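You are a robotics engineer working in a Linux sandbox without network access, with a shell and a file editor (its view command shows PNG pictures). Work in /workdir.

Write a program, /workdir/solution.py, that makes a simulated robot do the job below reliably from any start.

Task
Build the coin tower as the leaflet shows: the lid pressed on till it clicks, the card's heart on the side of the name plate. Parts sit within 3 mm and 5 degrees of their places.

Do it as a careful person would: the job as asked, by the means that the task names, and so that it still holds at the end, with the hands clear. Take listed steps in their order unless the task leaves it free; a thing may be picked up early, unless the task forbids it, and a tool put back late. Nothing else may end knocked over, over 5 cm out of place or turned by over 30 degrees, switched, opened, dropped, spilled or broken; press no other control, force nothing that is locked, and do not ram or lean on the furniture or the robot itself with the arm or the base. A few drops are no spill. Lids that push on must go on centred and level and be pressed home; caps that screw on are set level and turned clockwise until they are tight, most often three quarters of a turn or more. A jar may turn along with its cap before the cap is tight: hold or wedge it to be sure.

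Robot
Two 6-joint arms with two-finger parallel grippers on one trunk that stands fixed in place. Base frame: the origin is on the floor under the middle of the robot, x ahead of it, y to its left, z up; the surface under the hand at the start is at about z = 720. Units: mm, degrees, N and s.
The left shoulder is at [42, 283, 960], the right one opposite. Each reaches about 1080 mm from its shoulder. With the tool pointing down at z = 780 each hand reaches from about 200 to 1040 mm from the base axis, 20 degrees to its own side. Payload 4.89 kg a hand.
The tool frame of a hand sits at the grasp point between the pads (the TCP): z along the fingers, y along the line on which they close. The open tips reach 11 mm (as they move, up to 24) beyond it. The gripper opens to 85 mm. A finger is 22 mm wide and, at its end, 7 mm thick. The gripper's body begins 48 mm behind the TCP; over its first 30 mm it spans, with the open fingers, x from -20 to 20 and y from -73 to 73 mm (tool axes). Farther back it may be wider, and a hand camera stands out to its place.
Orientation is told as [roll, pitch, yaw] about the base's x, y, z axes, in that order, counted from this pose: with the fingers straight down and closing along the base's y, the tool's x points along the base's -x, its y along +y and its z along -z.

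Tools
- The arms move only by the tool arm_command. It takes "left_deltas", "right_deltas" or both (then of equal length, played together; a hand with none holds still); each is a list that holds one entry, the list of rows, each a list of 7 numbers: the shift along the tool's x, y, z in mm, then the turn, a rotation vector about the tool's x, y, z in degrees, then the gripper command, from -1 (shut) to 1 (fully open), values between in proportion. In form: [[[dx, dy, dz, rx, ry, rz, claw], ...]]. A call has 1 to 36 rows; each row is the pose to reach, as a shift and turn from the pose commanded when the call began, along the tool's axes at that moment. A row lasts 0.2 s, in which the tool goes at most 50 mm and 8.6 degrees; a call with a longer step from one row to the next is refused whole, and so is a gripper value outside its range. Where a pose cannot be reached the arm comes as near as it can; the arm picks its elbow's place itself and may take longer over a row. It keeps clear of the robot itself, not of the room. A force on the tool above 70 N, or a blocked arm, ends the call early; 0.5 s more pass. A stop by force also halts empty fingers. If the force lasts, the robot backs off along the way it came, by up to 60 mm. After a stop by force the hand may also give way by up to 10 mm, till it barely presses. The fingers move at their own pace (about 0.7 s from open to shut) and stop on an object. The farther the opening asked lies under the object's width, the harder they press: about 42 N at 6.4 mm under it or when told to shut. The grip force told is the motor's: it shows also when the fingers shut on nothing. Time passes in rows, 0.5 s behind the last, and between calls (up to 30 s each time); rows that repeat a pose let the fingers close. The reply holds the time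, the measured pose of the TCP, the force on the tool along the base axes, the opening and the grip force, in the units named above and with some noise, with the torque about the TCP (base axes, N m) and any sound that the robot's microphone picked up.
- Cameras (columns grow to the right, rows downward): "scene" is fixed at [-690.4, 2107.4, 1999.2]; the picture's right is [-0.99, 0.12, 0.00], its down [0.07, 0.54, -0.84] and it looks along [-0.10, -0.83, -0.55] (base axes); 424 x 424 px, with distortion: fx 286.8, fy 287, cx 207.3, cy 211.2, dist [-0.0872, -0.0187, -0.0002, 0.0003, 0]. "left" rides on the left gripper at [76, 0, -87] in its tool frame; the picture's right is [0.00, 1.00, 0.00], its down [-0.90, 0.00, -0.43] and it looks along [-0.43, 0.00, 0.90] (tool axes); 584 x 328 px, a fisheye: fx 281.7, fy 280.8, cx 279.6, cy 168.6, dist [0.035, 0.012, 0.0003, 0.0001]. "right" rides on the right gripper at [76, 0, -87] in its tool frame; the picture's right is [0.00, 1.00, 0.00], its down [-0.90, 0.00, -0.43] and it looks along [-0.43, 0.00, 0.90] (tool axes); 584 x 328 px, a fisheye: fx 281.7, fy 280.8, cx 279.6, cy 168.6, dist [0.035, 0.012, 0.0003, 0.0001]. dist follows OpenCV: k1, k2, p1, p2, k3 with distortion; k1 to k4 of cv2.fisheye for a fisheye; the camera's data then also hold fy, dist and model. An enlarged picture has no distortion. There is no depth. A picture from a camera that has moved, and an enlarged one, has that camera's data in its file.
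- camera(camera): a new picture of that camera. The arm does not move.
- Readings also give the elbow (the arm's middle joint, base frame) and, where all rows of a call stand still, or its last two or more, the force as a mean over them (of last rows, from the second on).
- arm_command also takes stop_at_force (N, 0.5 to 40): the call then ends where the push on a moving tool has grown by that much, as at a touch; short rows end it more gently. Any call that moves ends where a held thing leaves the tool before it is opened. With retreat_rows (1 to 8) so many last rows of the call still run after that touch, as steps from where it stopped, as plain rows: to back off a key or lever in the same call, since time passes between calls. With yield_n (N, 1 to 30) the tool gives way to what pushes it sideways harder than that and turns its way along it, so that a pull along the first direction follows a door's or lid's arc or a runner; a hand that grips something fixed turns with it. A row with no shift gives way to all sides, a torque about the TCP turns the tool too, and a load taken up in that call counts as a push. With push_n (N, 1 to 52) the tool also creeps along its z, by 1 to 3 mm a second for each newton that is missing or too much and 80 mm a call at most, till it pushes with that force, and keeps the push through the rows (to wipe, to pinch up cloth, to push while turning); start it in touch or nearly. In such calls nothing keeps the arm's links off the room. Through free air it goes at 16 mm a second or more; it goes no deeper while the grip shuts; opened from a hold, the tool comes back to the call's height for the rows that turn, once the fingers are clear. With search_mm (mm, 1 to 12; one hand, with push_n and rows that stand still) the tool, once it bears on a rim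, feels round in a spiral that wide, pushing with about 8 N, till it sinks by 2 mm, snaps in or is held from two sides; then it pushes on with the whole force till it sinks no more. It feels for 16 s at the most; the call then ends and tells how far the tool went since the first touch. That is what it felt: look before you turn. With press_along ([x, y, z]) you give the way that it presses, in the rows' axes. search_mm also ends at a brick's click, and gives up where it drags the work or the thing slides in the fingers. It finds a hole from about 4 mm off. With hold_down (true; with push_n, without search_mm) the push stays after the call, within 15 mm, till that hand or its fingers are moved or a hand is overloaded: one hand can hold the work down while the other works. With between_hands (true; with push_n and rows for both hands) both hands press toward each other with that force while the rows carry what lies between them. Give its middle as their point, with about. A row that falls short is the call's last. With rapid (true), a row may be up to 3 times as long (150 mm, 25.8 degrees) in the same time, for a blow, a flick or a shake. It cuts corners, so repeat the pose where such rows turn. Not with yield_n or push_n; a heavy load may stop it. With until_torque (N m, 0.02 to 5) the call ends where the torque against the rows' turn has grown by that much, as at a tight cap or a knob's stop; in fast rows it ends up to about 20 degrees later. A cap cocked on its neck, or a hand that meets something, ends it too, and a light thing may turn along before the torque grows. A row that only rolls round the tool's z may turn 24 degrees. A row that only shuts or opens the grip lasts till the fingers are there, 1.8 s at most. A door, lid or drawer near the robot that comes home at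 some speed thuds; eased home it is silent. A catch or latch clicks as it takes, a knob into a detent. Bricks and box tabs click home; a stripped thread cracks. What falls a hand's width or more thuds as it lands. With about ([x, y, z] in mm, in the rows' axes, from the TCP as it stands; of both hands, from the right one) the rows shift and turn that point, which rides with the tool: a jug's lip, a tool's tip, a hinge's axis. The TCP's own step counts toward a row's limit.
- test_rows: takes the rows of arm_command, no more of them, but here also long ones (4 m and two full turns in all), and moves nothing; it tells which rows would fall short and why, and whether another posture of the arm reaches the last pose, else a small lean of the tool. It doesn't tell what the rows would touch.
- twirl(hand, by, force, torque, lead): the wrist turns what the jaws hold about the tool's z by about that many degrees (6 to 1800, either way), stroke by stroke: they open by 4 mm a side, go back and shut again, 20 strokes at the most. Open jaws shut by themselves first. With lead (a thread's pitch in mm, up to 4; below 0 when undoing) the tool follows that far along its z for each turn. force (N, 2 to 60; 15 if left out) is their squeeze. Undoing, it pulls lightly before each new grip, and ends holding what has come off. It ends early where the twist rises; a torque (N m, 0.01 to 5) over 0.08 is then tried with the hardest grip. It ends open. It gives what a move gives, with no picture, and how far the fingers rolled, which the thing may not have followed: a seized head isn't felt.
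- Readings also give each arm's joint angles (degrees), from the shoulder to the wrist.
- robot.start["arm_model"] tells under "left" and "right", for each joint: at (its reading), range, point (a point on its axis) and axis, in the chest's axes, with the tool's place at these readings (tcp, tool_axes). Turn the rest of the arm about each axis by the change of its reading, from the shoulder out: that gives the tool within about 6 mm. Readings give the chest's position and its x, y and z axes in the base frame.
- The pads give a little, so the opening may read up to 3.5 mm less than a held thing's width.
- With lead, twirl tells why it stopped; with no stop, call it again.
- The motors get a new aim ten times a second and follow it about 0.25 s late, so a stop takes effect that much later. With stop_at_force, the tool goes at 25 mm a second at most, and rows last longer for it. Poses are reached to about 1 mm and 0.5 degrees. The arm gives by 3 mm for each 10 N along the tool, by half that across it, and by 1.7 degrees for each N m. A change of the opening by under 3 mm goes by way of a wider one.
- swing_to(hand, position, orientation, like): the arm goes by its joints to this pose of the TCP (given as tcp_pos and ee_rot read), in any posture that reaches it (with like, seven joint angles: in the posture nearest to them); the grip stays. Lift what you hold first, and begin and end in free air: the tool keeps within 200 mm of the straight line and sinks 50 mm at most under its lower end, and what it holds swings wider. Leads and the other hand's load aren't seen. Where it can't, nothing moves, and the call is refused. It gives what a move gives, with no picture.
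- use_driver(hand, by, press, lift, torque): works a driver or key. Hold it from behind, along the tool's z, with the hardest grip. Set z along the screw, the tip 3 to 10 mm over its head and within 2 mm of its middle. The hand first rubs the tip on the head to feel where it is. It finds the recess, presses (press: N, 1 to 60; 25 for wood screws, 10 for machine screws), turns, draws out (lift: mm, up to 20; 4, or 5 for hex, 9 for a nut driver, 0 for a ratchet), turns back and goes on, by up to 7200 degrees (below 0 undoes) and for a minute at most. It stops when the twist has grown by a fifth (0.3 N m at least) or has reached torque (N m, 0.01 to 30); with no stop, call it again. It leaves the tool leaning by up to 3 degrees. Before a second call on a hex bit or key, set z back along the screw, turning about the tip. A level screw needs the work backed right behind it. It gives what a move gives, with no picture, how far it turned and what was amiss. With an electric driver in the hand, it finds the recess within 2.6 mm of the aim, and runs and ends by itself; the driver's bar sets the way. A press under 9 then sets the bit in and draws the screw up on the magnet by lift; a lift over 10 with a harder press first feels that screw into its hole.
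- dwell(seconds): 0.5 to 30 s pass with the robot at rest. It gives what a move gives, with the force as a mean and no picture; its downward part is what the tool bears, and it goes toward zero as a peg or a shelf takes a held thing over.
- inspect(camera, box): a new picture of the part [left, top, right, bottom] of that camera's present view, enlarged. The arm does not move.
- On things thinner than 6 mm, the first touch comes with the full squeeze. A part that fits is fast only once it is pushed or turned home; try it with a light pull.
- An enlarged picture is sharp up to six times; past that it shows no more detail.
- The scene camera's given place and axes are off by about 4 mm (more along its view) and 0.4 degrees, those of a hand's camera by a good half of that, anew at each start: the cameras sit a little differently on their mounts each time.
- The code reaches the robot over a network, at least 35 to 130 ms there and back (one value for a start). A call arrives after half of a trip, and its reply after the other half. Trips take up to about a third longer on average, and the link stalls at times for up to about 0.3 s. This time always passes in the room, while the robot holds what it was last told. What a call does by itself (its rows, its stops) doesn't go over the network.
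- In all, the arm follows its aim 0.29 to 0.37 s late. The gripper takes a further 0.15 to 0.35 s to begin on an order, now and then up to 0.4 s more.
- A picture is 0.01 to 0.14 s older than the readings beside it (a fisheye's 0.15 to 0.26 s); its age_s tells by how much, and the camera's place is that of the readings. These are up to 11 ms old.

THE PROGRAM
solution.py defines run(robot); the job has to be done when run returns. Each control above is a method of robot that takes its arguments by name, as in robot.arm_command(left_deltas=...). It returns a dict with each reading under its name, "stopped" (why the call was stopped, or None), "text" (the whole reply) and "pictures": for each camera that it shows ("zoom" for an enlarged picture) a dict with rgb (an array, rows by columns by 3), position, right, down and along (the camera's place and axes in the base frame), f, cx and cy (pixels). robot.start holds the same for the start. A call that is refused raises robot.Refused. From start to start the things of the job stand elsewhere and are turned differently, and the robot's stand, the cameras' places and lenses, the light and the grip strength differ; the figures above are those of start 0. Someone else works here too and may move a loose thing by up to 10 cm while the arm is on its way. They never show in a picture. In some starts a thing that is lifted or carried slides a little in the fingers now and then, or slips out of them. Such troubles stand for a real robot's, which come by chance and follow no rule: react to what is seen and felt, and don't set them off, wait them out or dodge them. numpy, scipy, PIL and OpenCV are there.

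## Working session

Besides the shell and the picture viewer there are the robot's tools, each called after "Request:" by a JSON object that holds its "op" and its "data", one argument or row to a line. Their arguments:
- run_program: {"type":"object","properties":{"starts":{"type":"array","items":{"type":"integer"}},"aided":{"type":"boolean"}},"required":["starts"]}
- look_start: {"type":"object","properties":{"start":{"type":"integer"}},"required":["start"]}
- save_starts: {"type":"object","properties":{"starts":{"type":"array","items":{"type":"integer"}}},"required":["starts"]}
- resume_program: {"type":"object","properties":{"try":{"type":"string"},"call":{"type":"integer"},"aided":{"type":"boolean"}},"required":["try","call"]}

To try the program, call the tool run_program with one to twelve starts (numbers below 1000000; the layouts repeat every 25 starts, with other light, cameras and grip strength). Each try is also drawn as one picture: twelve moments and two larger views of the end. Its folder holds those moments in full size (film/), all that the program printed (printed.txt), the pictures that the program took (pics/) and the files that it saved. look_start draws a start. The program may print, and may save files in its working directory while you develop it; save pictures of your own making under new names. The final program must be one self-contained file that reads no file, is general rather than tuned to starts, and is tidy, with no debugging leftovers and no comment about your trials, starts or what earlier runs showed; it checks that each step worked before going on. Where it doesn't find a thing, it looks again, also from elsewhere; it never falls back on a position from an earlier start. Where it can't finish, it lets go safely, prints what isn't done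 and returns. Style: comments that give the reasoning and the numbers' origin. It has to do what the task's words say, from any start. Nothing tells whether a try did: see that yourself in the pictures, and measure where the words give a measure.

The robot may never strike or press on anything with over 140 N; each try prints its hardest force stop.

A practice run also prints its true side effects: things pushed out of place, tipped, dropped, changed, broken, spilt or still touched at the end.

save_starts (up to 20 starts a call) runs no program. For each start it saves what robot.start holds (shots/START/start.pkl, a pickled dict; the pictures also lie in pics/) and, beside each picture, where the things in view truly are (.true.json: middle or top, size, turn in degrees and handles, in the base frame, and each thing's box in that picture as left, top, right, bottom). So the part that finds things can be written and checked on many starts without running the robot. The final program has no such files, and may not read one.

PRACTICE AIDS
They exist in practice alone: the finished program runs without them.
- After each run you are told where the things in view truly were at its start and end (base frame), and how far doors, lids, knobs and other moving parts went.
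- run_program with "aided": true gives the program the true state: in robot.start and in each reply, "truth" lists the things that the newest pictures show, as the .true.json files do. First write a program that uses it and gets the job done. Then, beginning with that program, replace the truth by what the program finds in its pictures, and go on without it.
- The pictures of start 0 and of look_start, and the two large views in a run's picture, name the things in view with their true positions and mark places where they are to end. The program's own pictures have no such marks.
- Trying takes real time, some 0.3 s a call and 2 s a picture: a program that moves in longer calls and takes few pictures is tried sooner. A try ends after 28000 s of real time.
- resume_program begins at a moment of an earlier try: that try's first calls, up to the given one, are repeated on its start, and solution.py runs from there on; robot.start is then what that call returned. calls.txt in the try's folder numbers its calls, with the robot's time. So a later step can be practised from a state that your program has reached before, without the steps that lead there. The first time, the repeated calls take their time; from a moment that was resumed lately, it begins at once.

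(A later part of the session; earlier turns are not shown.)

```bash
cd /workdir && ls . dev dev/src runs && wc -l dev/src/*.py && cat b.sh && cat dev/src/10_geometry.py dev/src/20_shapes.py
```

```text
.:
b.sh
dev
lt.py
mont.py
pics
runs
shots
solution.py
start0
tile.py

dev:
ba.pkl
ba.py
ba0.pkl
case_gt.pkl
collect.py
collect2.py
dbg.py
dims.py
exp1.py
gr.py
hooks.py
lib0.py
mkscenes.py
scenes.pkl
src
t.py
t2.py
t3.py
tplan.py
tri.py
vis0.py

dev/src:
10_geometry.py
20_shapes.py
30_arm.py
40_vision.py
50_find.py
60_robot.py
70_plan.py
80_job.py

runs:
002_start1
004_start0
005_start0
005_start1
005_start13
005_start7
006_start0
007_start5
008_start5
009_start30
010_start30
010_start36
011_start0
011_start1
011_start14
011_start15
011_start17
011_start18
011_start2
011_start3
011_start4
011_start7
011_start8
011_start9
012_start3
  135 dev/src/10_geometry.py
  147 dev/src/20_shapes.py
  108 dev/src/30_arm.py
  155 dev/src/40_vision.py
  193 dev/src/50_find.py
  161 dev/src/60_robot.py
  146 dev/src/70_plan.py
   85 dev/src/80_job.py
 1130 total
#!/bin/sh
cd /workdir; cat dev/src/*.py "$@" > solution.py; python3 -c "import solution"
import collections
import itertools

import cv2
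import numpy as np
from scipy.spatial import ConvexHull
from scipy.spatial.transform import Rotation

HANDS = ("left", "right")
SIDE = {"left": 1, "right": -1}
OTHER = {"left": "right", "right": "left"}
X, Y, UP = np.eye(3)


class Setback(Exception):
    """A step did not work out; the caller looks again and retries."""


# --------------------------------------------------------------------------
# Geometry. A pose is a 4 x 4 matrix. A solid is an array of boxes, each five
# rows: its centre, its three axes and its half sizes.
# --------------------------------------------------------------------------

inv = np.linalg.inv
norm = np.linalg.norm
CORNERS = np.array(list(itertools.product((-1.0, 1.0), repeat=3)))


def unit(v):
    v = np.asarray(v, float)
    return v / np.maximum(norm(v, axis=-1, keepdims=True), 1e-12)


def dot(a, b):
    return np.sum(a * b, axis=-1)


def turn(x=0.0, y=0.0, z=0.0):
    """The matrix of a rotation vector in degrees."""
    return cv2.Rodrigues(np.radians([float(x), float(y), float(z)]))[0]


def turn_vector(R):
    return Rotation.from_matrix(R[..., :3, :3]).as_rotvec(degrees=True)


def angle(a, b):
    return np.degrees(np.arccos(np.clip(dot(unit(a), unit(b)), -1, 1)))


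def frame(p=(0, 0, 0), R=np.eye(3)):
    T = np.eye(4)
    T[:3, :3], T[:3, 3] = R, p
    return T


def raised(T, height):
    return frame(UP * height) @ T


def nudge(step, pivot):
    """A shift and a turn (radians) about a pivot, from six numbers."""
    R = turn(*np.degrees(step[3:]))
    return frame(pivot + step[:3] - R @ pivot, R)


def apply(T, points):
    return np.asarray(points, float) @ T[:3, :3].T + T[:3, 3]


def apart(A, B):
    """Distance and angle between two poses."""
    return norm(A[:3, 3] - B[:3, 3]), norm(turn_vector(A[:3, :3].T @ B[:3, :3]))


def box(x0, x1, y0, y1, z0, z1):
    lo, hi = np.array([x0, y0, z0], float), np.array([x1, y1, z1], float)
    return np.vstack([(lo + hi) / 2, np.eye(3), np.abs(hi - lo) / 2])[None]


def block(length, width, z0, z1, x=0.0, y=0.0):
    return box(x - length / 2, x + length / 2, y - width / 2, y + width / 2, z0, z1)


def rod(a, b, across, radius):
    """A square bar round the line from a to b that overhangs both ends by its radius."""
    length = norm(b - a)
    along = (b - a) / length
    return np.array([[(a + b) / 2, along, across, np.cross(along, across), [length / 2 + radius, radius, radius]]])


def join(*solids):
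    return np.concatenate([np.zeros((0, 5, 3)), *solids])


def moved(T, solid):
    out = solid.copy()
    out[:, :4] = solid[:, :4] @ T[:3, :3].T
    out[:, 0] += T[:3, 3]
    return out


def corners(solid):
    return (solid[:, :1] + (CORNERS * solid[:, 4:]) @ solid[:, 1:4]).reshape(-1, 3)


def clearance(A, B, enough=30.0):
    """The gap between two solids, at most `enough`, by separating axes; below 0 they overlap."""
    offset = B[None, :, 0] - A[:, None, 0]
    extent_a, extent_b = ((s[:, 4:] @ np.abs(s[:, 1:4]))[:, 0] for s in (A, B))
    i, j = np.nonzero((np.abs(offset) - extent_a[:, None] - extent_b < enough).all(-1))
    if not len(i):
        return enough
    a, b = A[i, 1:4], B[j, 1:4]
    axes = np.concatenate([a, b, unit(np.cross(a[:, :, None], b[:, None]).reshape(-1, 9, 3) + 1e-9)], 1)
    gaps = (np.abs(axes @ offset[i, j, :, None])
            - np.abs(axes @ a.transpose(0, 2, 1)) @ A[i, 4, :, None]
            - np.abs(axes @ b.transpose(0, 2, 1)) @ B[j, 4, :, None])
    return min(enough, gaps.max(1).min())


def in_boxes(solid, points):
    """The points in the axes of each box: boxes x points x 3."""
    return (np.atleast_2d(points)[None] - solid[:, :1]) @ solid[:, 1:4].transpose(0, 2, 1)


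def hidden(solid, points, eye):
    """Which points the solid hides from the eye. Points on its near surface count as seen."""
    start = in_boxes(solid, points)
    way = in_boxes(solid, eye) - start + 1e-9
    half = solid[:, 4:] - 0.05
    t0, t1 = (-half - start) / way, (half - start) / way
    return (np.minimum(t0, t1).max(-1).clip(0) < np.maximum(t0, t1).min(-1).clip(None, 1)).any(0)


# --------------------------------------------------------------------------
# The things. Their sizes (mm) were measured by fitting these models to close
# pictures from many sides. Each has its origin under its middle (a ramp: under
# its bore), z up and x along its length.
# --------------------------------------------------------------------------

def box_edges(solid, bevel):
    """Edges as (end, end, normal of one face, normal of the other, radius of the rounding)."""
    edges = []
    for centre, *axes, half in solid:
        for i, s, t in itertools.product(range(3), (-1, 1), (-1, 1)):
            j, k = (i + 1) % 3, (i + 2) % 3
            mid = centre + s * half[j] * axes[j] + t * half[k] * axes[k]
            edges.append((mid - half[i] * axes[i], mid + half[i] * axes[i], s * axes[j], t * axes[k], bevel))
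    return edges


def ring(length, width, z, x=0.0):
    """The sides of a level rectangle as (end, end, outward direction)."""
    ends = np.array([(x + a * length / 2, b * width / 2, z) for a, b in ((-1, -1), (1, -1), (1, 1), (-1, 1))])
    return [(a, b, unit(np.cross(b - a, UP))) for a, b in zip(ends, np.roll(ends, -1, 0))]


def rim(length, width, z, bevel, x=0.0, facing=1):
    """The edges of an opening in a level face."""
    return [(a, b, facing * UP, -outward, bevel) for a, b, outward in ring(length, width, z, x)]


class Shape:
    """A thing's solid, and its edges cut into short pieces that can be looked for in pictures."""

    def __init__(self, solid, edges, piece):
        self.solid = solid
        self.hull = corners(solid)[ConvexHull(corners(solid)).vertices]
        self.centre = (self.hull.min(0) + self.hull.max(0)) / 2
        self.radius = norm(self.hull - self.centre, axis=1).max()
        # Half turns about its main axes: the poses that are easily mistaken for the true one.
        self.flips = [nudge(np.append([0, 0, 0], np.pi * axis), self.hull.mean(0))
                      for axis in np.linalg.eigh(np.cov(self.hull.T))[1].T]
        pieces = []
        for a, b, face1, face2, bevel in edges:
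            length = norm(b - a) - 2          # corners are rounded: leave out 1 mm at each end
            count = max(1, round(length / piece))
            half = unit(b - a) * length / count / 2
            for k in range(count if length > 1.5 else 0):
                mid = a + unit(b - a) + (2 * k + 1) * half
                touching = (np.abs(in_boxes(solid, mid)) < solid[:, 4:] + 0.05).all(-1).sum()
                if touching < 2:              # a seam between two boxes shows no edge
                    pieces.append((mid, half, face1, face2, [bevel]))
        self.mid, self.half, self.face1, self.face2, self.bevel = map(np.array, zip(*pieces))

    def seen_from(self, eye):
        """For each piece: where its rounded edge appears, whether it is seen, whether it is outline."""
        sight = unit(eye - self.mid)
        a, b = dot(self.face1, sight), dot(self.face2, sight)
        outline = a * b < 0
        outward = self.face1 + self.face2
        grazing = unit(np.cross(self.half, sight))
        grazing *= np.sign(dot(grazing, outward))[:, None]
        core = self.mid - self.bevel * outward / (1 + dot(self.face1, self.face2))[:, None]
        points = core + self.bevel * np.where(outline[:, None], grazing, unit(outward))
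        seen = (np.abs(dot(unit(self.half), sight)) < 0.97) & (np.maximum(a, b) > 0.08)
        return points, seen & ~hidden(self.solid, self.mid, eye), outline


def chute_pose(height):
    return frame((8, 0, height - 3), turn(y=15.2))


def ramp_shape(height):
    """A 16 x 30 sleeve with a square bore; from its top a railed chute falls 15 degrees along +x."""
    sleeve = block(16, 30, 0, height)
    chute = moved(chute_pose(height),
                  join(box(0, 46, -15, 15, -2.9, 0), box(0, 46, -15, -13, 0, 3), box(0, 46, 13, 15, 0, 3)))
    edges = (box_edges(sleeve, 0.7) + box_edges(chute, 0.3)
             + rim(8.6, 8.6, height, bevel=0.6) + rim(8.6, 8.6, 0, facing=-1, bevel=0.6))
    return Shape(join(sleeve, chute), edges, 4)


def case_shape():
    """An open tube with 3 mm walls, a white band at its foot and another 8 mm under its top."""
    walls = join(*[block(114, 3, 0, CASE_HEIGHT, y=s * 20.5) for s in (-1, 1)],
                 *[block(3, 38, 0, CASE_HEIGHT, x=s * 55.5) for s in (-1, 1)])
    bands = [(a, b, outward, outward, 0) for z in BAND_EDGES for a, b, outward in ring(114.6, 44.6, z)]
    return Shape(walls, box_edges(block(114, 44, 0, CASE_HEIGHT), 0) + bands, 9)


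def lid_shape():
    """A 12 mm plate with the coin slot, on a 7 mm plug that goes into the case."""
    solid = join(block(118, 48, LID_PLUG, 19), block(107, 37.6, 0, LID_PLUG))
    return Shape(solid, box_edges(solid, 1.9) + rim(32, 3.9, 19, bevel=1.9), 6)


def card_shape():
    solid = block(80, 4, 0, 100)
    return Shape(solid, box_edges(solid, 0.6), 7)


def base_shape():
    """A slab on low feet with a plinth, two square posts and the card's slot; the name plate is at -y."""
    slab = block(240, 90, 2.5, SLAB_TOP)
    rest = join(block(107, 36.6, SLAB_TOP, PLINTH_TOP, x=TOWER_X),
                block(8, 8, PLINTH_TOP, TALL_TOP, x=TALL_X), block(8, 8, PLINTH_TOP, SHORT_TOP, x=SHORT_X),
                block(92, 18, SLAB_TOP, SLOT_TOP, x=SLOT_X))
    # The slab's lower edges drown in its shadow and are left out.
    edges = [e for e in box_edges(slab, 2) if e[0][2] + e[1][2] > 10]
    return Shape(join(slab, rest), edges + box_edges(rest, 0.9) + rim(81, 4.7, SLOT_TOP, x=SLOT_X, bevel=1.1), 6)


def board_shape():
    """The job board with its three pegs and the card's stand; its origin lies in its top face."""
    pegs = [block(8, 8, 0, 20, x, y) for x, y in ((-88, 66), (235, -95), (-231, -85))]
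    solid = join(block(620, 280, -BOARD_THICKNESS, 0), moved(STAND_ON_BOARD, block(92, 18, 0, 15)), *pegs)
    return Shape(solid, [e for e in box_edges(solid[:2], 0.6) if e[0][2] + e[1][2] > -1], 15)


def leaflet_shape():
    """An A3 sheet that leans back over its foot plate; its view from above is a dark panel round an orange one."""
    sheet = moved(PRINTED_LID, block(420, 297, -2, 0, -63.3, 103.5))
    printed = [(*apply(PRINTED_LID, [a, b]), PRINTED_LID[:3, 2], PRINTED_LID[:3, 2], 0)
               for a, b, _ in ring(88, 35.5, 0) + ring(182, 69, 0, x=37.5)]
    return Shape(join(sheet, box(-210, 210, 10, 193, 0, 3)), box_edges(sheet, 0) + printed, 15)


SLAB_TOP, PLINTH_TOP, SHORT_TOP, TALL_TOP, SLOT_TOP = 22, 30, 102, 132, 35.8
TALL_X, TOWER_X, SHORT_X, SLOT_X = -94, -50, -6, 66
CASE_HEIGHT, BAND_EDGES, LID_PLUG, BOARD_THICKNESS = 135, (2, 6, 123, 127), 7, 12
TABLE_GUESS = 720                                     # as the task gives it; measured at the start
BOARD_FROM_BASE = frame((0, 65, 0))
STAND_ON_BOARD = frame((235, 30, 0), turn(z=6))
PRINTED_LID = frame((0, 0, 6), turn(x=60)) @ frame((63.3, 45, 0))
RAMP_HEIGHT = {"red": 45, "yellow": 75, "blue": 60}
SHAPES = {name: ramp_shape(height) for name, height in RAMP_HEIGHT.items()}
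SHAPES.update(case=case_shape(), lid=lid_shape(), card=card_shape(),
              base=base_shape(), board=board_shape(), leaflet=leaflet_shape())
LIES = {"case": [np.eye(3), turn(x=90), turn(y=90)], "card": [turn(x=-90)]}    # how the pale parts may rest

# The leaflet's steps in their order: each part's seat on the base, and how far above the seat it
# first meets what it slides onto.
STEPS = {"red": (frame((TALL_X, 0, PLINTH_TOP)), TALL_TOP - PLINTH_TOP),
         "yellow": (frame((SHORT_X, 0, PLINTH_TOP), turn(z=180)), SHORT_TOP - PLINTH_TOP),
         "blue": (frame((TALL_X, 0, PLINTH_TOP + 45)), TALL_TOP - PLINTH_TOP - 45),
         "case": (frame((TOWER_X, 0, SLAB_TOP)), PLINTH_TOP + 45 + 60 - SLAB_TOP),
         "lid": (frame((TOWER_X, 0, SLAB_TOP + CASE_HEIGHT - LID_PLUG)), LID_PLUG),
         "card": (frame((SLOT_X, 0, SLAB_TOP)), SLOT_TOP - SLAB_TOP)}
```

```bash
cd /workdir && cat dev/src/30_arm.py dev/src/40_vision.py
```

```text
# --------------------------------------------------------------------------
# The robot's body, for telling what it reaches and what it would touch.
# --------------------------------------------------------------------------

DOWN = np.diag([-1.0, 1.0, -1.0])                     # the tool's axes at roll = pitch = yaw = 0
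CAMERA_MOUNT = frame((76, 0, -87), turn(y=-25.5) @ turn(z=90))    # x right, y down, z along the view
FULL_OPENING = 85.0
# Link lengths as they follow from the joint points of robot.start["arm_model"].
UPPER_ARM, FOREARM, WRIST_LINK, WRIST_TO_TCP, WRIST_INSET = 425, 392, 100, 242, 134
# The hand behind the fingers, measured in a picture from the other hand:
# housing up to the wrist, connector, camera, camera bracket.
HAND_BODY = join(box(-37, 37, -37, 37, -300, -98), box(-55, -30, -17, 17, -120, -80),
                 box(64, 101, -13, 13, -116, -80), box(37, 70, -6, 6, -126, -102))
# The plate that carries both arms and the mast behind them, from the scene picture, with room to spare.
ROBOT_STAND = join(box(-200, 215, -560, 560, 0, 805), box(-200, 20, -35, 35, 0, 1700))


def fingertip(opening):
    """How far the tips reach beyond the TCP: they swing on 57 mm links, from 11 (open) to 24."""
    return np.sqrt(57.0 ** 2 - (opening / 2 - 5) ** 2) - 32.4


def finger_solid(opening):
    tip, inner = fingertip(opening), opening / 2
    pads = [box(-11, 11, s * inner, s * (inner + 12), tip - 38, tip) for s in (-1, 1)]
    knuckles = [box(-16, 16, s * (inner + 1), s * (inner + 32), tip - 62, tip - 38) for s in (-1, 1)]
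    return join(*pads, *knuckles)


def hand_solid(opening):
    span = max(66, opening / 2 + 32)
    return join(finger_solid(opening), box(-20, 20, -span, span, -98, -46), HAND_BODY)


def aimed(eye, target, roll=0.0):
    """The tool pose with the camera at `eye`, below the fingers at roll 0, and the target in clear sight."""
    sight = unit(np.subtract(target, eye))
    right = unit(np.cross(UP, sight))
    # The fingers fill a third of the picture; the middle of the rest is 12.5 degrees off the tool's z.
    R = np.column_stack([np.cross(right, sight), right, sight]) @ turn(z=roll) @ turn(y=12.5)
    return frame(eye - R @ CAMERA_MOUNT[:3, 3], R)


class Arm:
    """Closed-form kinematics of one arm, elbow up and wrist ahead as at the start."""

    def __init__(self, hand, start):
        model = start["arm_model"][hand]
        self.side = SIDE[hand]
        self.root = np.array(start["chest position"]) + model["point"][0]
        self.roll_limit = model["range"][6][1] - 8

    def wrist(self, tcp, z):
        """The wrist's centre, the arm plane's forward and sideways axes and the wrist link's axis."""
        centre = tcp - WRIST_TO_TCP * z
        dx, dy, _ = centre - self.root
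        heading = np.arctan2(dy, dx) + self.side * np.arcsin(WRIST_INSET / max(np.hypot(dx, dy), WRIST_INSET))
        ahead = np.array([np.cos(heading), np.sin(heading), 0])
        sideways = np.array([-ahead[1], ahead[0], 0])
        return centre, ahead, sideways, unit(np.cross(z, sideways))

    def roll(self, T):
        """The last joint's angle, counted anticlockwise from above for both arms."""
        link = self.wrist(T[:3, 3], T[:3, 2])[3]
        return np.degrees(np.arctan2(-link @ T[:3, 1], -link @ T[:3, 0]))

    def pose(self, tcp, z, roll):
        link = self.wrist(tcp, z)[3]
        return frame(tcp, np.column_stack([-link, np.cross(link, z), z]) @ turn(z=-roll))

    def links(self, T):
        """The arm's solid with the tool at T, or None where T is out of comfortable reach."""
        centre, ahead, sideways, link = self.wrist(T[:3, 3], T[:3, 2])
        knuckle = centre - WRIST_LINK * link
        out, up = (knuckle - self.root) @ ahead, knuckle[2] - self.root[2]
        reach = np.hypot(out, up)
        # Keep away from the stretched or folded elbow, the straight wrist and the last joint's ends.
        if (not 230 < reach < UPPER_ARM + FOREARM - 10 or out < 110
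                or abs(T[:3, 2] @ sideways) > 0.93 or abs(self.roll(T)) > self.roll_limit):
            return None
        lean = np.arctan2(out, up) - np.arccos((reach ** 2 + UPPER_ARM ** 2 - FOREARM ** 2) / (2 * reach * UPPER_ARM))
        elbow = self.root + UPPER_ARM * (np.sin(lean) * ahead + np.cos(lean) * UP)
        inset = -self.side * WRIST_INSET * sideways
        return join(rod(self.root + inset, elbow + inset, sideways, 58), rod(elbow, knuckle - inset, sideways, 44),
                    rod(knuckle - 1.1 * inset, knuckle, link, 40), rod(knuckle - 18 * link, centre, sideways, 39))

    def gap(self, T, solid, obstacles):
        """The room left round the arm and a solid at its tool; far below 0 where T is out of reach."""
        links = self.links(T)
        if links is None:
            return -100.0
        return min(clearance(moved(T, solid), obstacles), clearance(links, obstacles))

    def between(self, A, B, mm, degrees):
        """Poses on the straight way from A to B, closer near its ends. The last joint stays in its range."""
        roll_a, roll_b = self.roll(A), self.roll(B)
        count = int(max(np.divide(apart(A, B), (mm, degrees)))) + 1
        while True:
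            shares = np.arange(1, count + 1) / count
            shares -= 0.6 * np.sin(2 * np.pi * shares) / (2 * np.pi)
            mixes = [(A + t * (B - A), roll_a + t * (roll_b - roll_a)) for t in shares]
            poses = [self.pose(mix[:3, 3], unit(mix[:3, 2]), roll) for mix, roll in mixes]
            excess = np.max(np.divide([apart(P, Q) for P, Q in zip([A] + poses, poses)], (mm, degrees)))
            if excess <= 1 or count > 200:
                return poses
            count = int(count * min(excess, 3)) + 1


# --------------------------------------------------------------------------
# Measuring poses: the edges of a model are drawn to the edges in pictures.
# --------------------------------------------------------------------------

class Camera:
    """What is known of a hand's camera: its lens, its true seat on the mount and its colour cast."""

    def __init__(self, lens):
        self.lens, self.seat, self.gains = lens, np.eye(4), np.ones(3, np.float32)


class View:
    """An enlarged (pinhole) picture, with the robot's solid at that moment as it may hide things."""

    def __init__(self, picture, camera, eye, robot_solid):
        self.camera, self.robot_solid = camera, robot_solid
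        self.rgb = cv2.GaussianBlur(picture["rgb"].astype(np.float32), (0, 0), 0.7)
        self.f, self.middle = picture["f"], np.array([picture["cx"], picture["cy"]])
        self.size = np.array(self.rgb.shape[1::-1])
        axes = Rotation.from_matrix(np.column_stack([picture[k] for k in ("right", "down", "along")]))
        # The eye is taken from the tool's reading, so that what is seen is in the frame the hand moves in.
        self.told = frame(eye, axes.as_matrix())

    @property
    def pose(self):
        return self.told @ self.camera.seat

    @property
    def eye(self):
        return self.pose[:3, 3]

    def project(self, points):
        local = (points - self.eye) @ self.pose[:3, :3]
        return self.f * local[..., :2] / np.maximum(local[..., 2:], 1) + self.middle

    def rays(self, pixels):
        flat = (np.atleast_2d(pixels) - self.middle) / self.f
        return unit(np.column_stack([flat, np.ones(len(flat))]) @ self.pose[:3, :3].T)

    def shows(self, points, margin=4):
        pixels = self.project(points)
        return ((pixels > margin) & (pixels < self.size - 1 - margin)).all(-1)

    def sample(self, image, points):
        """The image's values where the points appear."""
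        column, row = np.clip(np.round(self.project(points)), 0, self.size - 1).astype(int).T
        return image[row.T, column.T]


def edge_marks(view, shape, T, reach, blockers):
    """Search `reach` mm to both sides of each visible edge piece for steps in colour.

    Returns the pieces' places, the directions in which the picture measures them, the
    offsets (mm) and strengths of the four strongest steps, and whether they are outline.
    """
    points, seen, outline = shape.seen_from(apply(inv(T), view.eye))
    points = apply(T, points)
    seen &= view.shows(points)
    seen[seen] = ~hidden(join(blockers, view.robot_solid), points[seen], view.eye)
    if not seen.any():
        return np.zeros((0, 3)), np.zeros((0, 3)), np.zeros((0, 4)), np.zeros((0, 4)), np.zeros(0, bool)
    points = points[seen]
    pixel = view.project(points)
    half = view.project(points + shape.half[seen] @ T[:3, :3].T) - pixel
    normal = unit(half[:, ::-1] * [-1, 1])
    depth = (points - view.eye) @ view.pose[:3, 2]
    direction = np.column_stack([normal * view.f, -dot(normal, pixel - view.middle)]) @ view.pose[:3, :3].T
    scale = norm(direction, axis=1) / depth           # pixels per mm
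    width = np.ceil(reach * np.median(scale)) + 3
    across, along = np.arange(-width, width + 1), np.linspace(-0.85, 0.85, 7)
    grid = pixel[:, None, None] + half[:, None, None] * along[:, None, None] + normal[:, None, None] * across[:, None]
    profile = cv2.remap(view.rgb, grid.reshape(-1, len(across), 2).astype(np.float32), None, cv2.INTER_LINEAR,
                        borderMode=cv2.BORDER_REPLICATE).reshape(len(points), len(along), -1, 3).mean(1)
    slope = norm(profile[:, 2:] - profile[:, :-2], axis=2) / 2
    before, here, after = slope[:, :-2], slope[:, 1:-1], slope[:, 2:]
    peaks = np.where((here > before) & (here >= after), here, 0)
    place = across[2:-2] + np.clip(0.5 * (before - after) / np.minimum(before - 2 * here + after, -1e-6), -1, 1)
    best = np.argsort(-peaks, 1)[:, :4]
    offsets = np.take_along_axis(place, best, 1) / scale[:, None]
    return points, unit(direction), offsets, np.take_along_axis(peaks, best, 1), outline[seen]


def solve_marks(slopes, marks, tolerance, stiffness, pull=0.0):
    """The parameter step that best brings the pieces onto nearby steps, and each piece's match (0 to 1)."""
    _, _, offsets, strength, outline = marks
    clear = strength ** 2 / (strength ** 2 + 3.0 ** 2)    # grain alone makes steps of up to 2 levels a pixel
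    step = np.zeros(slopes.shape[1])
    for _ in range(6):
        match = clear * np.exp(-0.5 * ((offsets - (slopes @ step)[:, None]) / tolerance) ** 2)
        votes = match * np.sqrt(strength)
        target = dot(votes, offsets) / np.maximum(votes.sum(1), 1e-12)
        weight = match.max(1) * np.where(outline, 1, 0.4)  # highlights blur edges between two lit faces
        step = np.linalg.solve(slopes.T @ (slopes * weight[:, None]) + np.diag(stiffness),
                               slopes.T @ (weight * target) + stiffness * pull)
    return step, match.max(1)


def rigid_slopes(marks, pivot):
    """How far each piece moves across itself with a shift and a turn (radians) about the pivot."""
    points, direction = marks[:2]
    return np.hstack([direction, np.cross(points - pivot, direction)])


def stack(marks):
    return [np.concatenate(column) for column in zip(*marks)]


COARSE, FINE = (3, 2, 1.2, 0.8), (1.2, 0.7, 0.5, 0.4)     # shrinking tolerances of a fit, mm
LOOSE = np.array([0.02] * 3 + [20.0] * 3)                 # damping of a fit's shift and turn
LEVEL = np.array([0.02] * 3 + [1e9, 1e9, 20.0])           # the same for a thing that cannot tilt
RESTING = np.array([0.02, 0.02, 1e6, 1e9, 1e9, 20.0])     # ... and one that cannot rise either
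NOTHING = join()


def fit(views, shape, T, tolerances, blockers=NOTHING, stiffness=LOOSE):
    """Refine a pose. Returns it with a score: the share of the visible edges that the pictures confirm."""
    pixel = np.mean([norm(view.eye - T[:3, 3]) / view.f for view in views])
    for tolerance in np.maximum(tolerances, 0.6 * pixel):
        marks = stack([edge_marks(view, shape, T, 2.5 * tolerance, blockers) for view in views])
        if len(marks[0]) < 12:
            return T, 0.0
        pivot = marks[0].mean(0)
        step, match = solve_marks(rigid_slopes(marks, pivot), marks, tolerance, stiffness)
        T = nudge(step, pivot) @ T
    return T, match.sum() / max(len(match), 0.4 * len(shape.mid))     # a few edges alone prove little


def calibrate(cameras, views, base):
    """Fit the base's pose and the seats of the two cameras to pictures of the base from several sides."""
    errors = np.zeros((2, 6))
    # A seat is off by some 2.5 mm and 0.25 degrees, an edge piece by some 0.5 mm.
    prior = 0.5 ** 2 / np.array([2.5] * 3 + [np.radians(0.25)] * 3) ** 2
    for tolerance in (5, 4, 3, 2, 1.3, 0.9, 0.6, 0.45, 0.4):
        marks, slopes = [], []
        for view in views:
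            marks.append(edge_marks(view, SHAPES["base"], base, 2.5 * tolerance, NOTHING))
            of_seat = -rigid_slopes(marks[-1], view.eye).reshape(-1, 3) @ view.pose[:3, :3]
            rows = np.zeros((len(marks[-1][0]), 3, 6))
            rows[:, cameras.index(view.camera)] = of_seat.reshape(-1, 6)
            rows[:, 2] = rigid_slopes(marks[-1], base[:3, 3])
            slopes.append(rows.reshape(-1, 18))
        step, match = solve_marks(np.concatenate(slopes), stack(marks), tolerance,
                                  np.concatenate([prior, prior, LEVEL]), np.append(-errors, np.zeros(6)))
        errors += step[:12].reshape(2, 6)
        base = nudge(step[12:], base[:3, 3]) @ base
        for camera, error in zip(cameras, errors):
            camera.seat = nudge(error, np.zeros(3))
    # The board round the base is neutral grey, which gives the colour casts.
    ring = apply(base, [(x, y, 0) for x in range(-200, 201, 10) for y in range(70, 190, 10)])
    for camera in cameras:
        grey = np.concatenate([v.sample(v.rgb, ring[v.shows(ring)]) for v in views if v.camera is camera]) + 1
        camera.gains = np.median(grey[:, 1:2] / grey, axis=0)
    return base, match.mean()
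```

```bash
cd /workdir && cat dev/src/50_find.py
```

```text
# --------------------------------------------------------------------------
# Finding things: rough guesses from colours and outlines, for `fit` to judge.
# --------------------------------------------------------------------------

# Hues (degrees) once the colour cast is taken out; the wooden table lies between 28 and 38. The third
# figure is the least chroma, as a share of the picture's brightness: warm colours bleed into shadows.
COLOURS = {"red": (-15, 11, 0.25), "lid": (10, 27, 0.4), "yellow": (39, 62, 0.25),
           "blue": (205, 240, 0.08), "base": (105, 180, 0.06)}


def colour_mask(view, name):
    hue, saturation, value = cv2.split(cv2.cvtColor(view.rgb * view.camera.gains, cv2.COLOR_RGB2HSV))
    low, high, chroma = COLOURS[name]
    mask = ((hue - low) % 360 < high - low) & (saturation > 0.15) & (saturation * value > chroma * np.median(value))
    return cv2.morphologyEx(mask.astype(np.uint8), cv2.MORPH_OPEN, np.ones((3, 3)))


def nearest_point(eyes, rays):
    """The point nearest to the rays, and by how much the worst of them misses it."""
    across = np.eye(3) - rays[:, :, None] * rays[:, None]
    point = np.linalg.solve(across.sum(0) + 1e-9 * np.eye(3), (across @ eyes[:, :, None]).sum(0)[:, 0])
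    return point, norm(np.cross(point - eyes, rays), axis=1).max()


def patch_groups(views, name, low, high):
    """Points between two corners where sights to colour patches meet, each with its (view, outline) pairs."""
    patches = []
    for view in views:
        outlines = cv2.findContours(colour_mask(view, name), cv2.RETR_EXTERNAL, cv2.CHAIN_APPROX_NONE)[0]
        patches += [(view, line[:, 0]) for line in sorted(outlines, key=cv2.contourArea)[-8:]
                    if cv2.contourArea(line) > (view.f / 80) ** 2]
    eyes = np.array([view.eye for view, _ in patches])
    rays = np.array([view.rays(line.mean(0))[0] for view, line in patches])
    groups = {}
    for pair in map(list, itertools.combinations(range(len(patches)), 2)):
        point, miss = nearest_point(eyes[pair], rays[pair])
        if miss < 15 and (point > low - 15).all() and (point < high).all():
            near = norm(np.cross(point - eyes, rays), axis=1) < 0.8 * SHAPES[name].radius
            groups[tuple(pair)] = groups[tuple(np.flatnonzero(near))] = point
    return [(point, [patches[k] for k in group]) for group, point in groups.items()]


def outline_guesses(patches, shape):
    """Poses, with their misfit, at which the shape touches the planes of sight that wrap the patches."""
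    ways = np.array([turn(z=a)[:2, 0] for a in range(0, 360, 15)])
    normals, eyes = [], []
    for view in dict(patches):
        line = np.concatenate([line for owner, line in patches if owner is view])
        tips = line[np.argmax(line @ ways.T, 0)]
        planes = unit(np.cross(view.rays(tips + 20 * ways[:, ::-1] * [-1, 1]), view.rays(tips)))
        planes = planes[((tips > 1) & (tips < view.size - 2)).all(1)]     # the picture's border is no outline
        normals += list(planes)
        eyes += [view.eye] * len(planes)
    if len(normals) < 30:
        return []
    normals, eyes = np.array(normals), np.array(eyes)
    turns = Rotation.random(250, random_state=0).as_matrix()
    centres = np.tile(np.linalg.lstsq(normals, dot(normals, eyes), rcond=None)[0], (len(turns), 1))
    for tolerance in np.geomspace(15, 1.5, 14):
        arms = (shape.hull - shape.centre) @ turns.transpose(0, 2, 1)
        arms = np.take_along_axis(arms, np.argmax(arms @ normals.T, 1)[..., None], 1)   # the touching corners
        excess = dot(centres[:, None] + arms - eyes, normals)
        weight = 1 / (1 + (excess / tolerance) ** 2)      # where something hides the thing, the outline is off
        slopes = np.concatenate([np.broadcast_to(normals, arms.shape), np.cross(arms, normals)], 2)
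        weighted = (slopes * weight[..., None]).transpose(0, 2, 1)
        step = np.linalg.solve(weighted @ slopes + np.diag(LOOSE), -weighted @ excess[..., None])[..., 0]
        centres, turns = centres + step[:, :3], Rotation.from_rotvec(step[:, 3:]).as_matrix() @ turns
    return [(1 - w.mean(), frame(c - R @ shape.centre, R)) for w, c, R in zip(weight, centres, turns)]


def rectangle_guesses(views, length, width, z, low, high, colour=None):
    """Poses, with their misfit, of level rectangles at height z between two corners of the table.

    The pictures are laid flat on that plane, where they agree on edges that truly lie in it. Edge
    directions are kept as doubled angles, so the wood's grain counts as much against as for a rectangle.
    """
    cell, field = 1.5, 0
    size = tuple(int(n) for n in (np.asarray(high) - low)[:2] / cell)
    plane = np.array([[cell, 0, low[0]], [0, cell, low[1]], [0, 0, z], [0, 0, 1]])
    for view in views:
        image = view.rgb if colour is None else np.dstack([np.float32(60) * colour_mask(view, colour)] * 3)
        lens = np.array([[view.f, 0, view.middle[0]], [0, view.f, view.middle[1]], [0, 0, 1]])
        flat = cv2.warpPerspective(image, lens @ inv(view.pose)[:3] @ plane, size,
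                                   flags=cv2.INTER_LINEAR | cv2.WARP_INVERSE_MAP, borderMode=cv2.BORDER_REPLICATE)
        doubled = ((cv2.Sobel(flat, -1, 1, 0) + 1j * cv2.Sobel(flat, -1, 0, 1)) ** 2).sum(2) / 64
        field = field + doubled / (np.abs(doubled) + 6.0 ** 2) / len(views)
    reach = int(np.hypot(length, width) / 2 / cell) + 3
    steps = cell * np.arange(-reach, reach + 1)
    guesses = []
    for yaw in range(0, 180, 4):
        back = np.exp(-1j * np.radians(yaw))
        local = (steps + 1j * steps[:, None]) * back
        u, v = np.abs(local.real) - length / 2, np.abs(local.imag) - width / 2
        ends, sides = np.exp(-u ** 2 / 4) * (v < 0), np.exp(-v ** 2 / 4) * (u < 0)
        across = np.float32((field * back ** 2).real)
        match = (cv2.filter2D(across, -1, ends / ends.sum()).clip(0)
                 * cv2.filter2D(-across, -1, sides / sides.sum()).clip(0))
        for _ in range(3):
            _, best, _, spot = cv2.minMaxLoc(match)
            guesses.append((-best, frame((plane @ (*spot, 1))[:3], turn(z=yaw))))
            cv2.circle(match, spot, 6, 0, -1)
    return guesses


def distinct(guesses, shape, blockers=NOTHING):
    """The best of the (misfit, pose) guesses that neither look alike nor lie inside something else."""
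    kept, hulls = [], np.zeros((0, *shape.hull.shape))
    for _, T in sorted(guesses, key=lambda guess: guess[0])[:2500]:
        hull = apply(T, shape.hull)
        if len(kept) < 24 and (norm(hulls[:, None] - hull[:, None], axis=3).min(2).max(1) > 3).all():
            hulls = np.append(hulls, [hull], 0)
            if clearance(moved(T, shape.solid), blockers) > -5:
                kept.append(T)
    return kept


def best_fit(views, shape, guesses, blockers=NOTHING, stiffness=LOOSE):
    """Fit each guess, then shake the best, as a fit can catch on an edge next to the right one."""
    def best_of(poses):
        return max((fit(views, shape, T, COARSE, blockers, stiffness) for T in poses), key=lambda found: found[1])[0]

    if not guesses:
        return None, 0.0
    T = best_of(guesses)
    shakes = np.random.default_rng(0).normal(0, [2.5] * 3 + [0.05] * 3, (6, 6)) * (stiffness < 1e3)
    T = best_of([T] + [nudge(shake, apply(T, shape.centre)) @ T @ flip for shake in shakes
                       for flip in [np.eye(4)] + shape.flips * (stiffness is LOOSE)])
    return fit(views, shape, T, FINE, blockers, stiffness)


def resting(shape, R, x, y, z):
    """The pose of a shape turned by R, its middle over (x, y) and its lowest corner at height z."""
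    middle = R @ shape.centre
    return frame((x - middle[0], y - middle[1], z - (shape.hull @ R[2]).min()), R)


def right_way_up(views, case):
    """The case's bands look the same upside down; the top is where tinted wall goes on past the band."""
    wall = np.concatenate([np.linspace(a, b, int(norm(b - a)))[4:-4] for a, b, _ in ring(111, 41, 0)])

    def collar(T):
        steps = []
        for view in views:
            tint = np.log((view.rgb[..., 1:].sum(2) + 9) / (view.rgb[..., 0] + 9))
            within, beyond = (apply(T, wall + UP * (CASE_HEIGHT + dz)) for dz in (-4, 5))
            steps += list((view.sample(tint, within) - view.sample(tint, beyond))[view.shows(beyond)])
        return np.clip(steps, -0.1, 0.1).sum()

    return max(case, case @ frame(UP * (BAND_EDGES[0] + BAND_EDGES[-1]), turn(x=180)), key=collar)


def shows_heart(views, card):
    """Whether the place of the heart is far redder than the blank paper beside it."""
    heart, paper = (apply(card, list(itertools.product(xs, [-2], range(28, 43, 3)))) for xs in ((-6, 0, 6), (-30, 30)))

    def redness(view, points):
        red, green, _ = view.sample(view.rgb, points).T + 1
        return np.median(red / green)

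    return any(redness(view, heart) > 1.4 * redness(view, paper) for view in views
               if angle(view.eye - heart[0], -card[:3, 1]) < 80 and view.shows(heart).all())


def find(views, name, low, high, hints=(), blockers=NOTHING):
    """Search the space between two corners, the lower one on the table, for a part. Returns pose and score."""
    shape, table = SHAPES[name], low[2]
    guesses = []
    if name in COLOURS:
        for _, patches in patch_groups(views, name, low, high):
            guesses += outline_guesses(patches, shape)
    else:
        for R, z in itertools.product(LIES[name], (table, table + BOARD_THICKNESS)):
            length, width, height = np.ptp(shape.hull @ R.T, axis=0)
            guesses += [(misfit, T @ resting(shape, R, 0, 0, -height))
                        for misfit, T in rectangle_guesses(views, length, width, z + height, low, high)]
    T, score = best_fit(views, shape, [*hints, *distinct(guesses, shape, blockers)], blockers)
    if name == "case" and score:
        T = right_way_up(views, T)
    if name == "card" and score:
        T = max([T] + [T @ flip for flip in shape.flips], key=lambda card: shows_heart(views, card))
    return T, score


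def find_leaflet(views, board):
    """The leaflet stands behind the board and faces it; its printed orange lid gives it away."""
    x, y, z = board[:3, 3]
    groups = patch_groups(views, "lid", np.array([x + 100, y - 450, z + 20]), np.array([x + 400, y + 450, z + 60]))
    guesses = [(abs(point[2] - z + BOARD_THICKNESS - PRINTED_LID[2, 3]),
                frame(point, board[:3, :3] @ turn(z=yaw)) @ frame(-PRINTED_LID[:3, 3]))
               for point, _ in groups for yaw in range(-9, 10, 3)]
    return best_fit(views, SHAPES["leaflet"], distinct(guesses, SHAPES["leaflet"]), stiffness=LEVEL)
```

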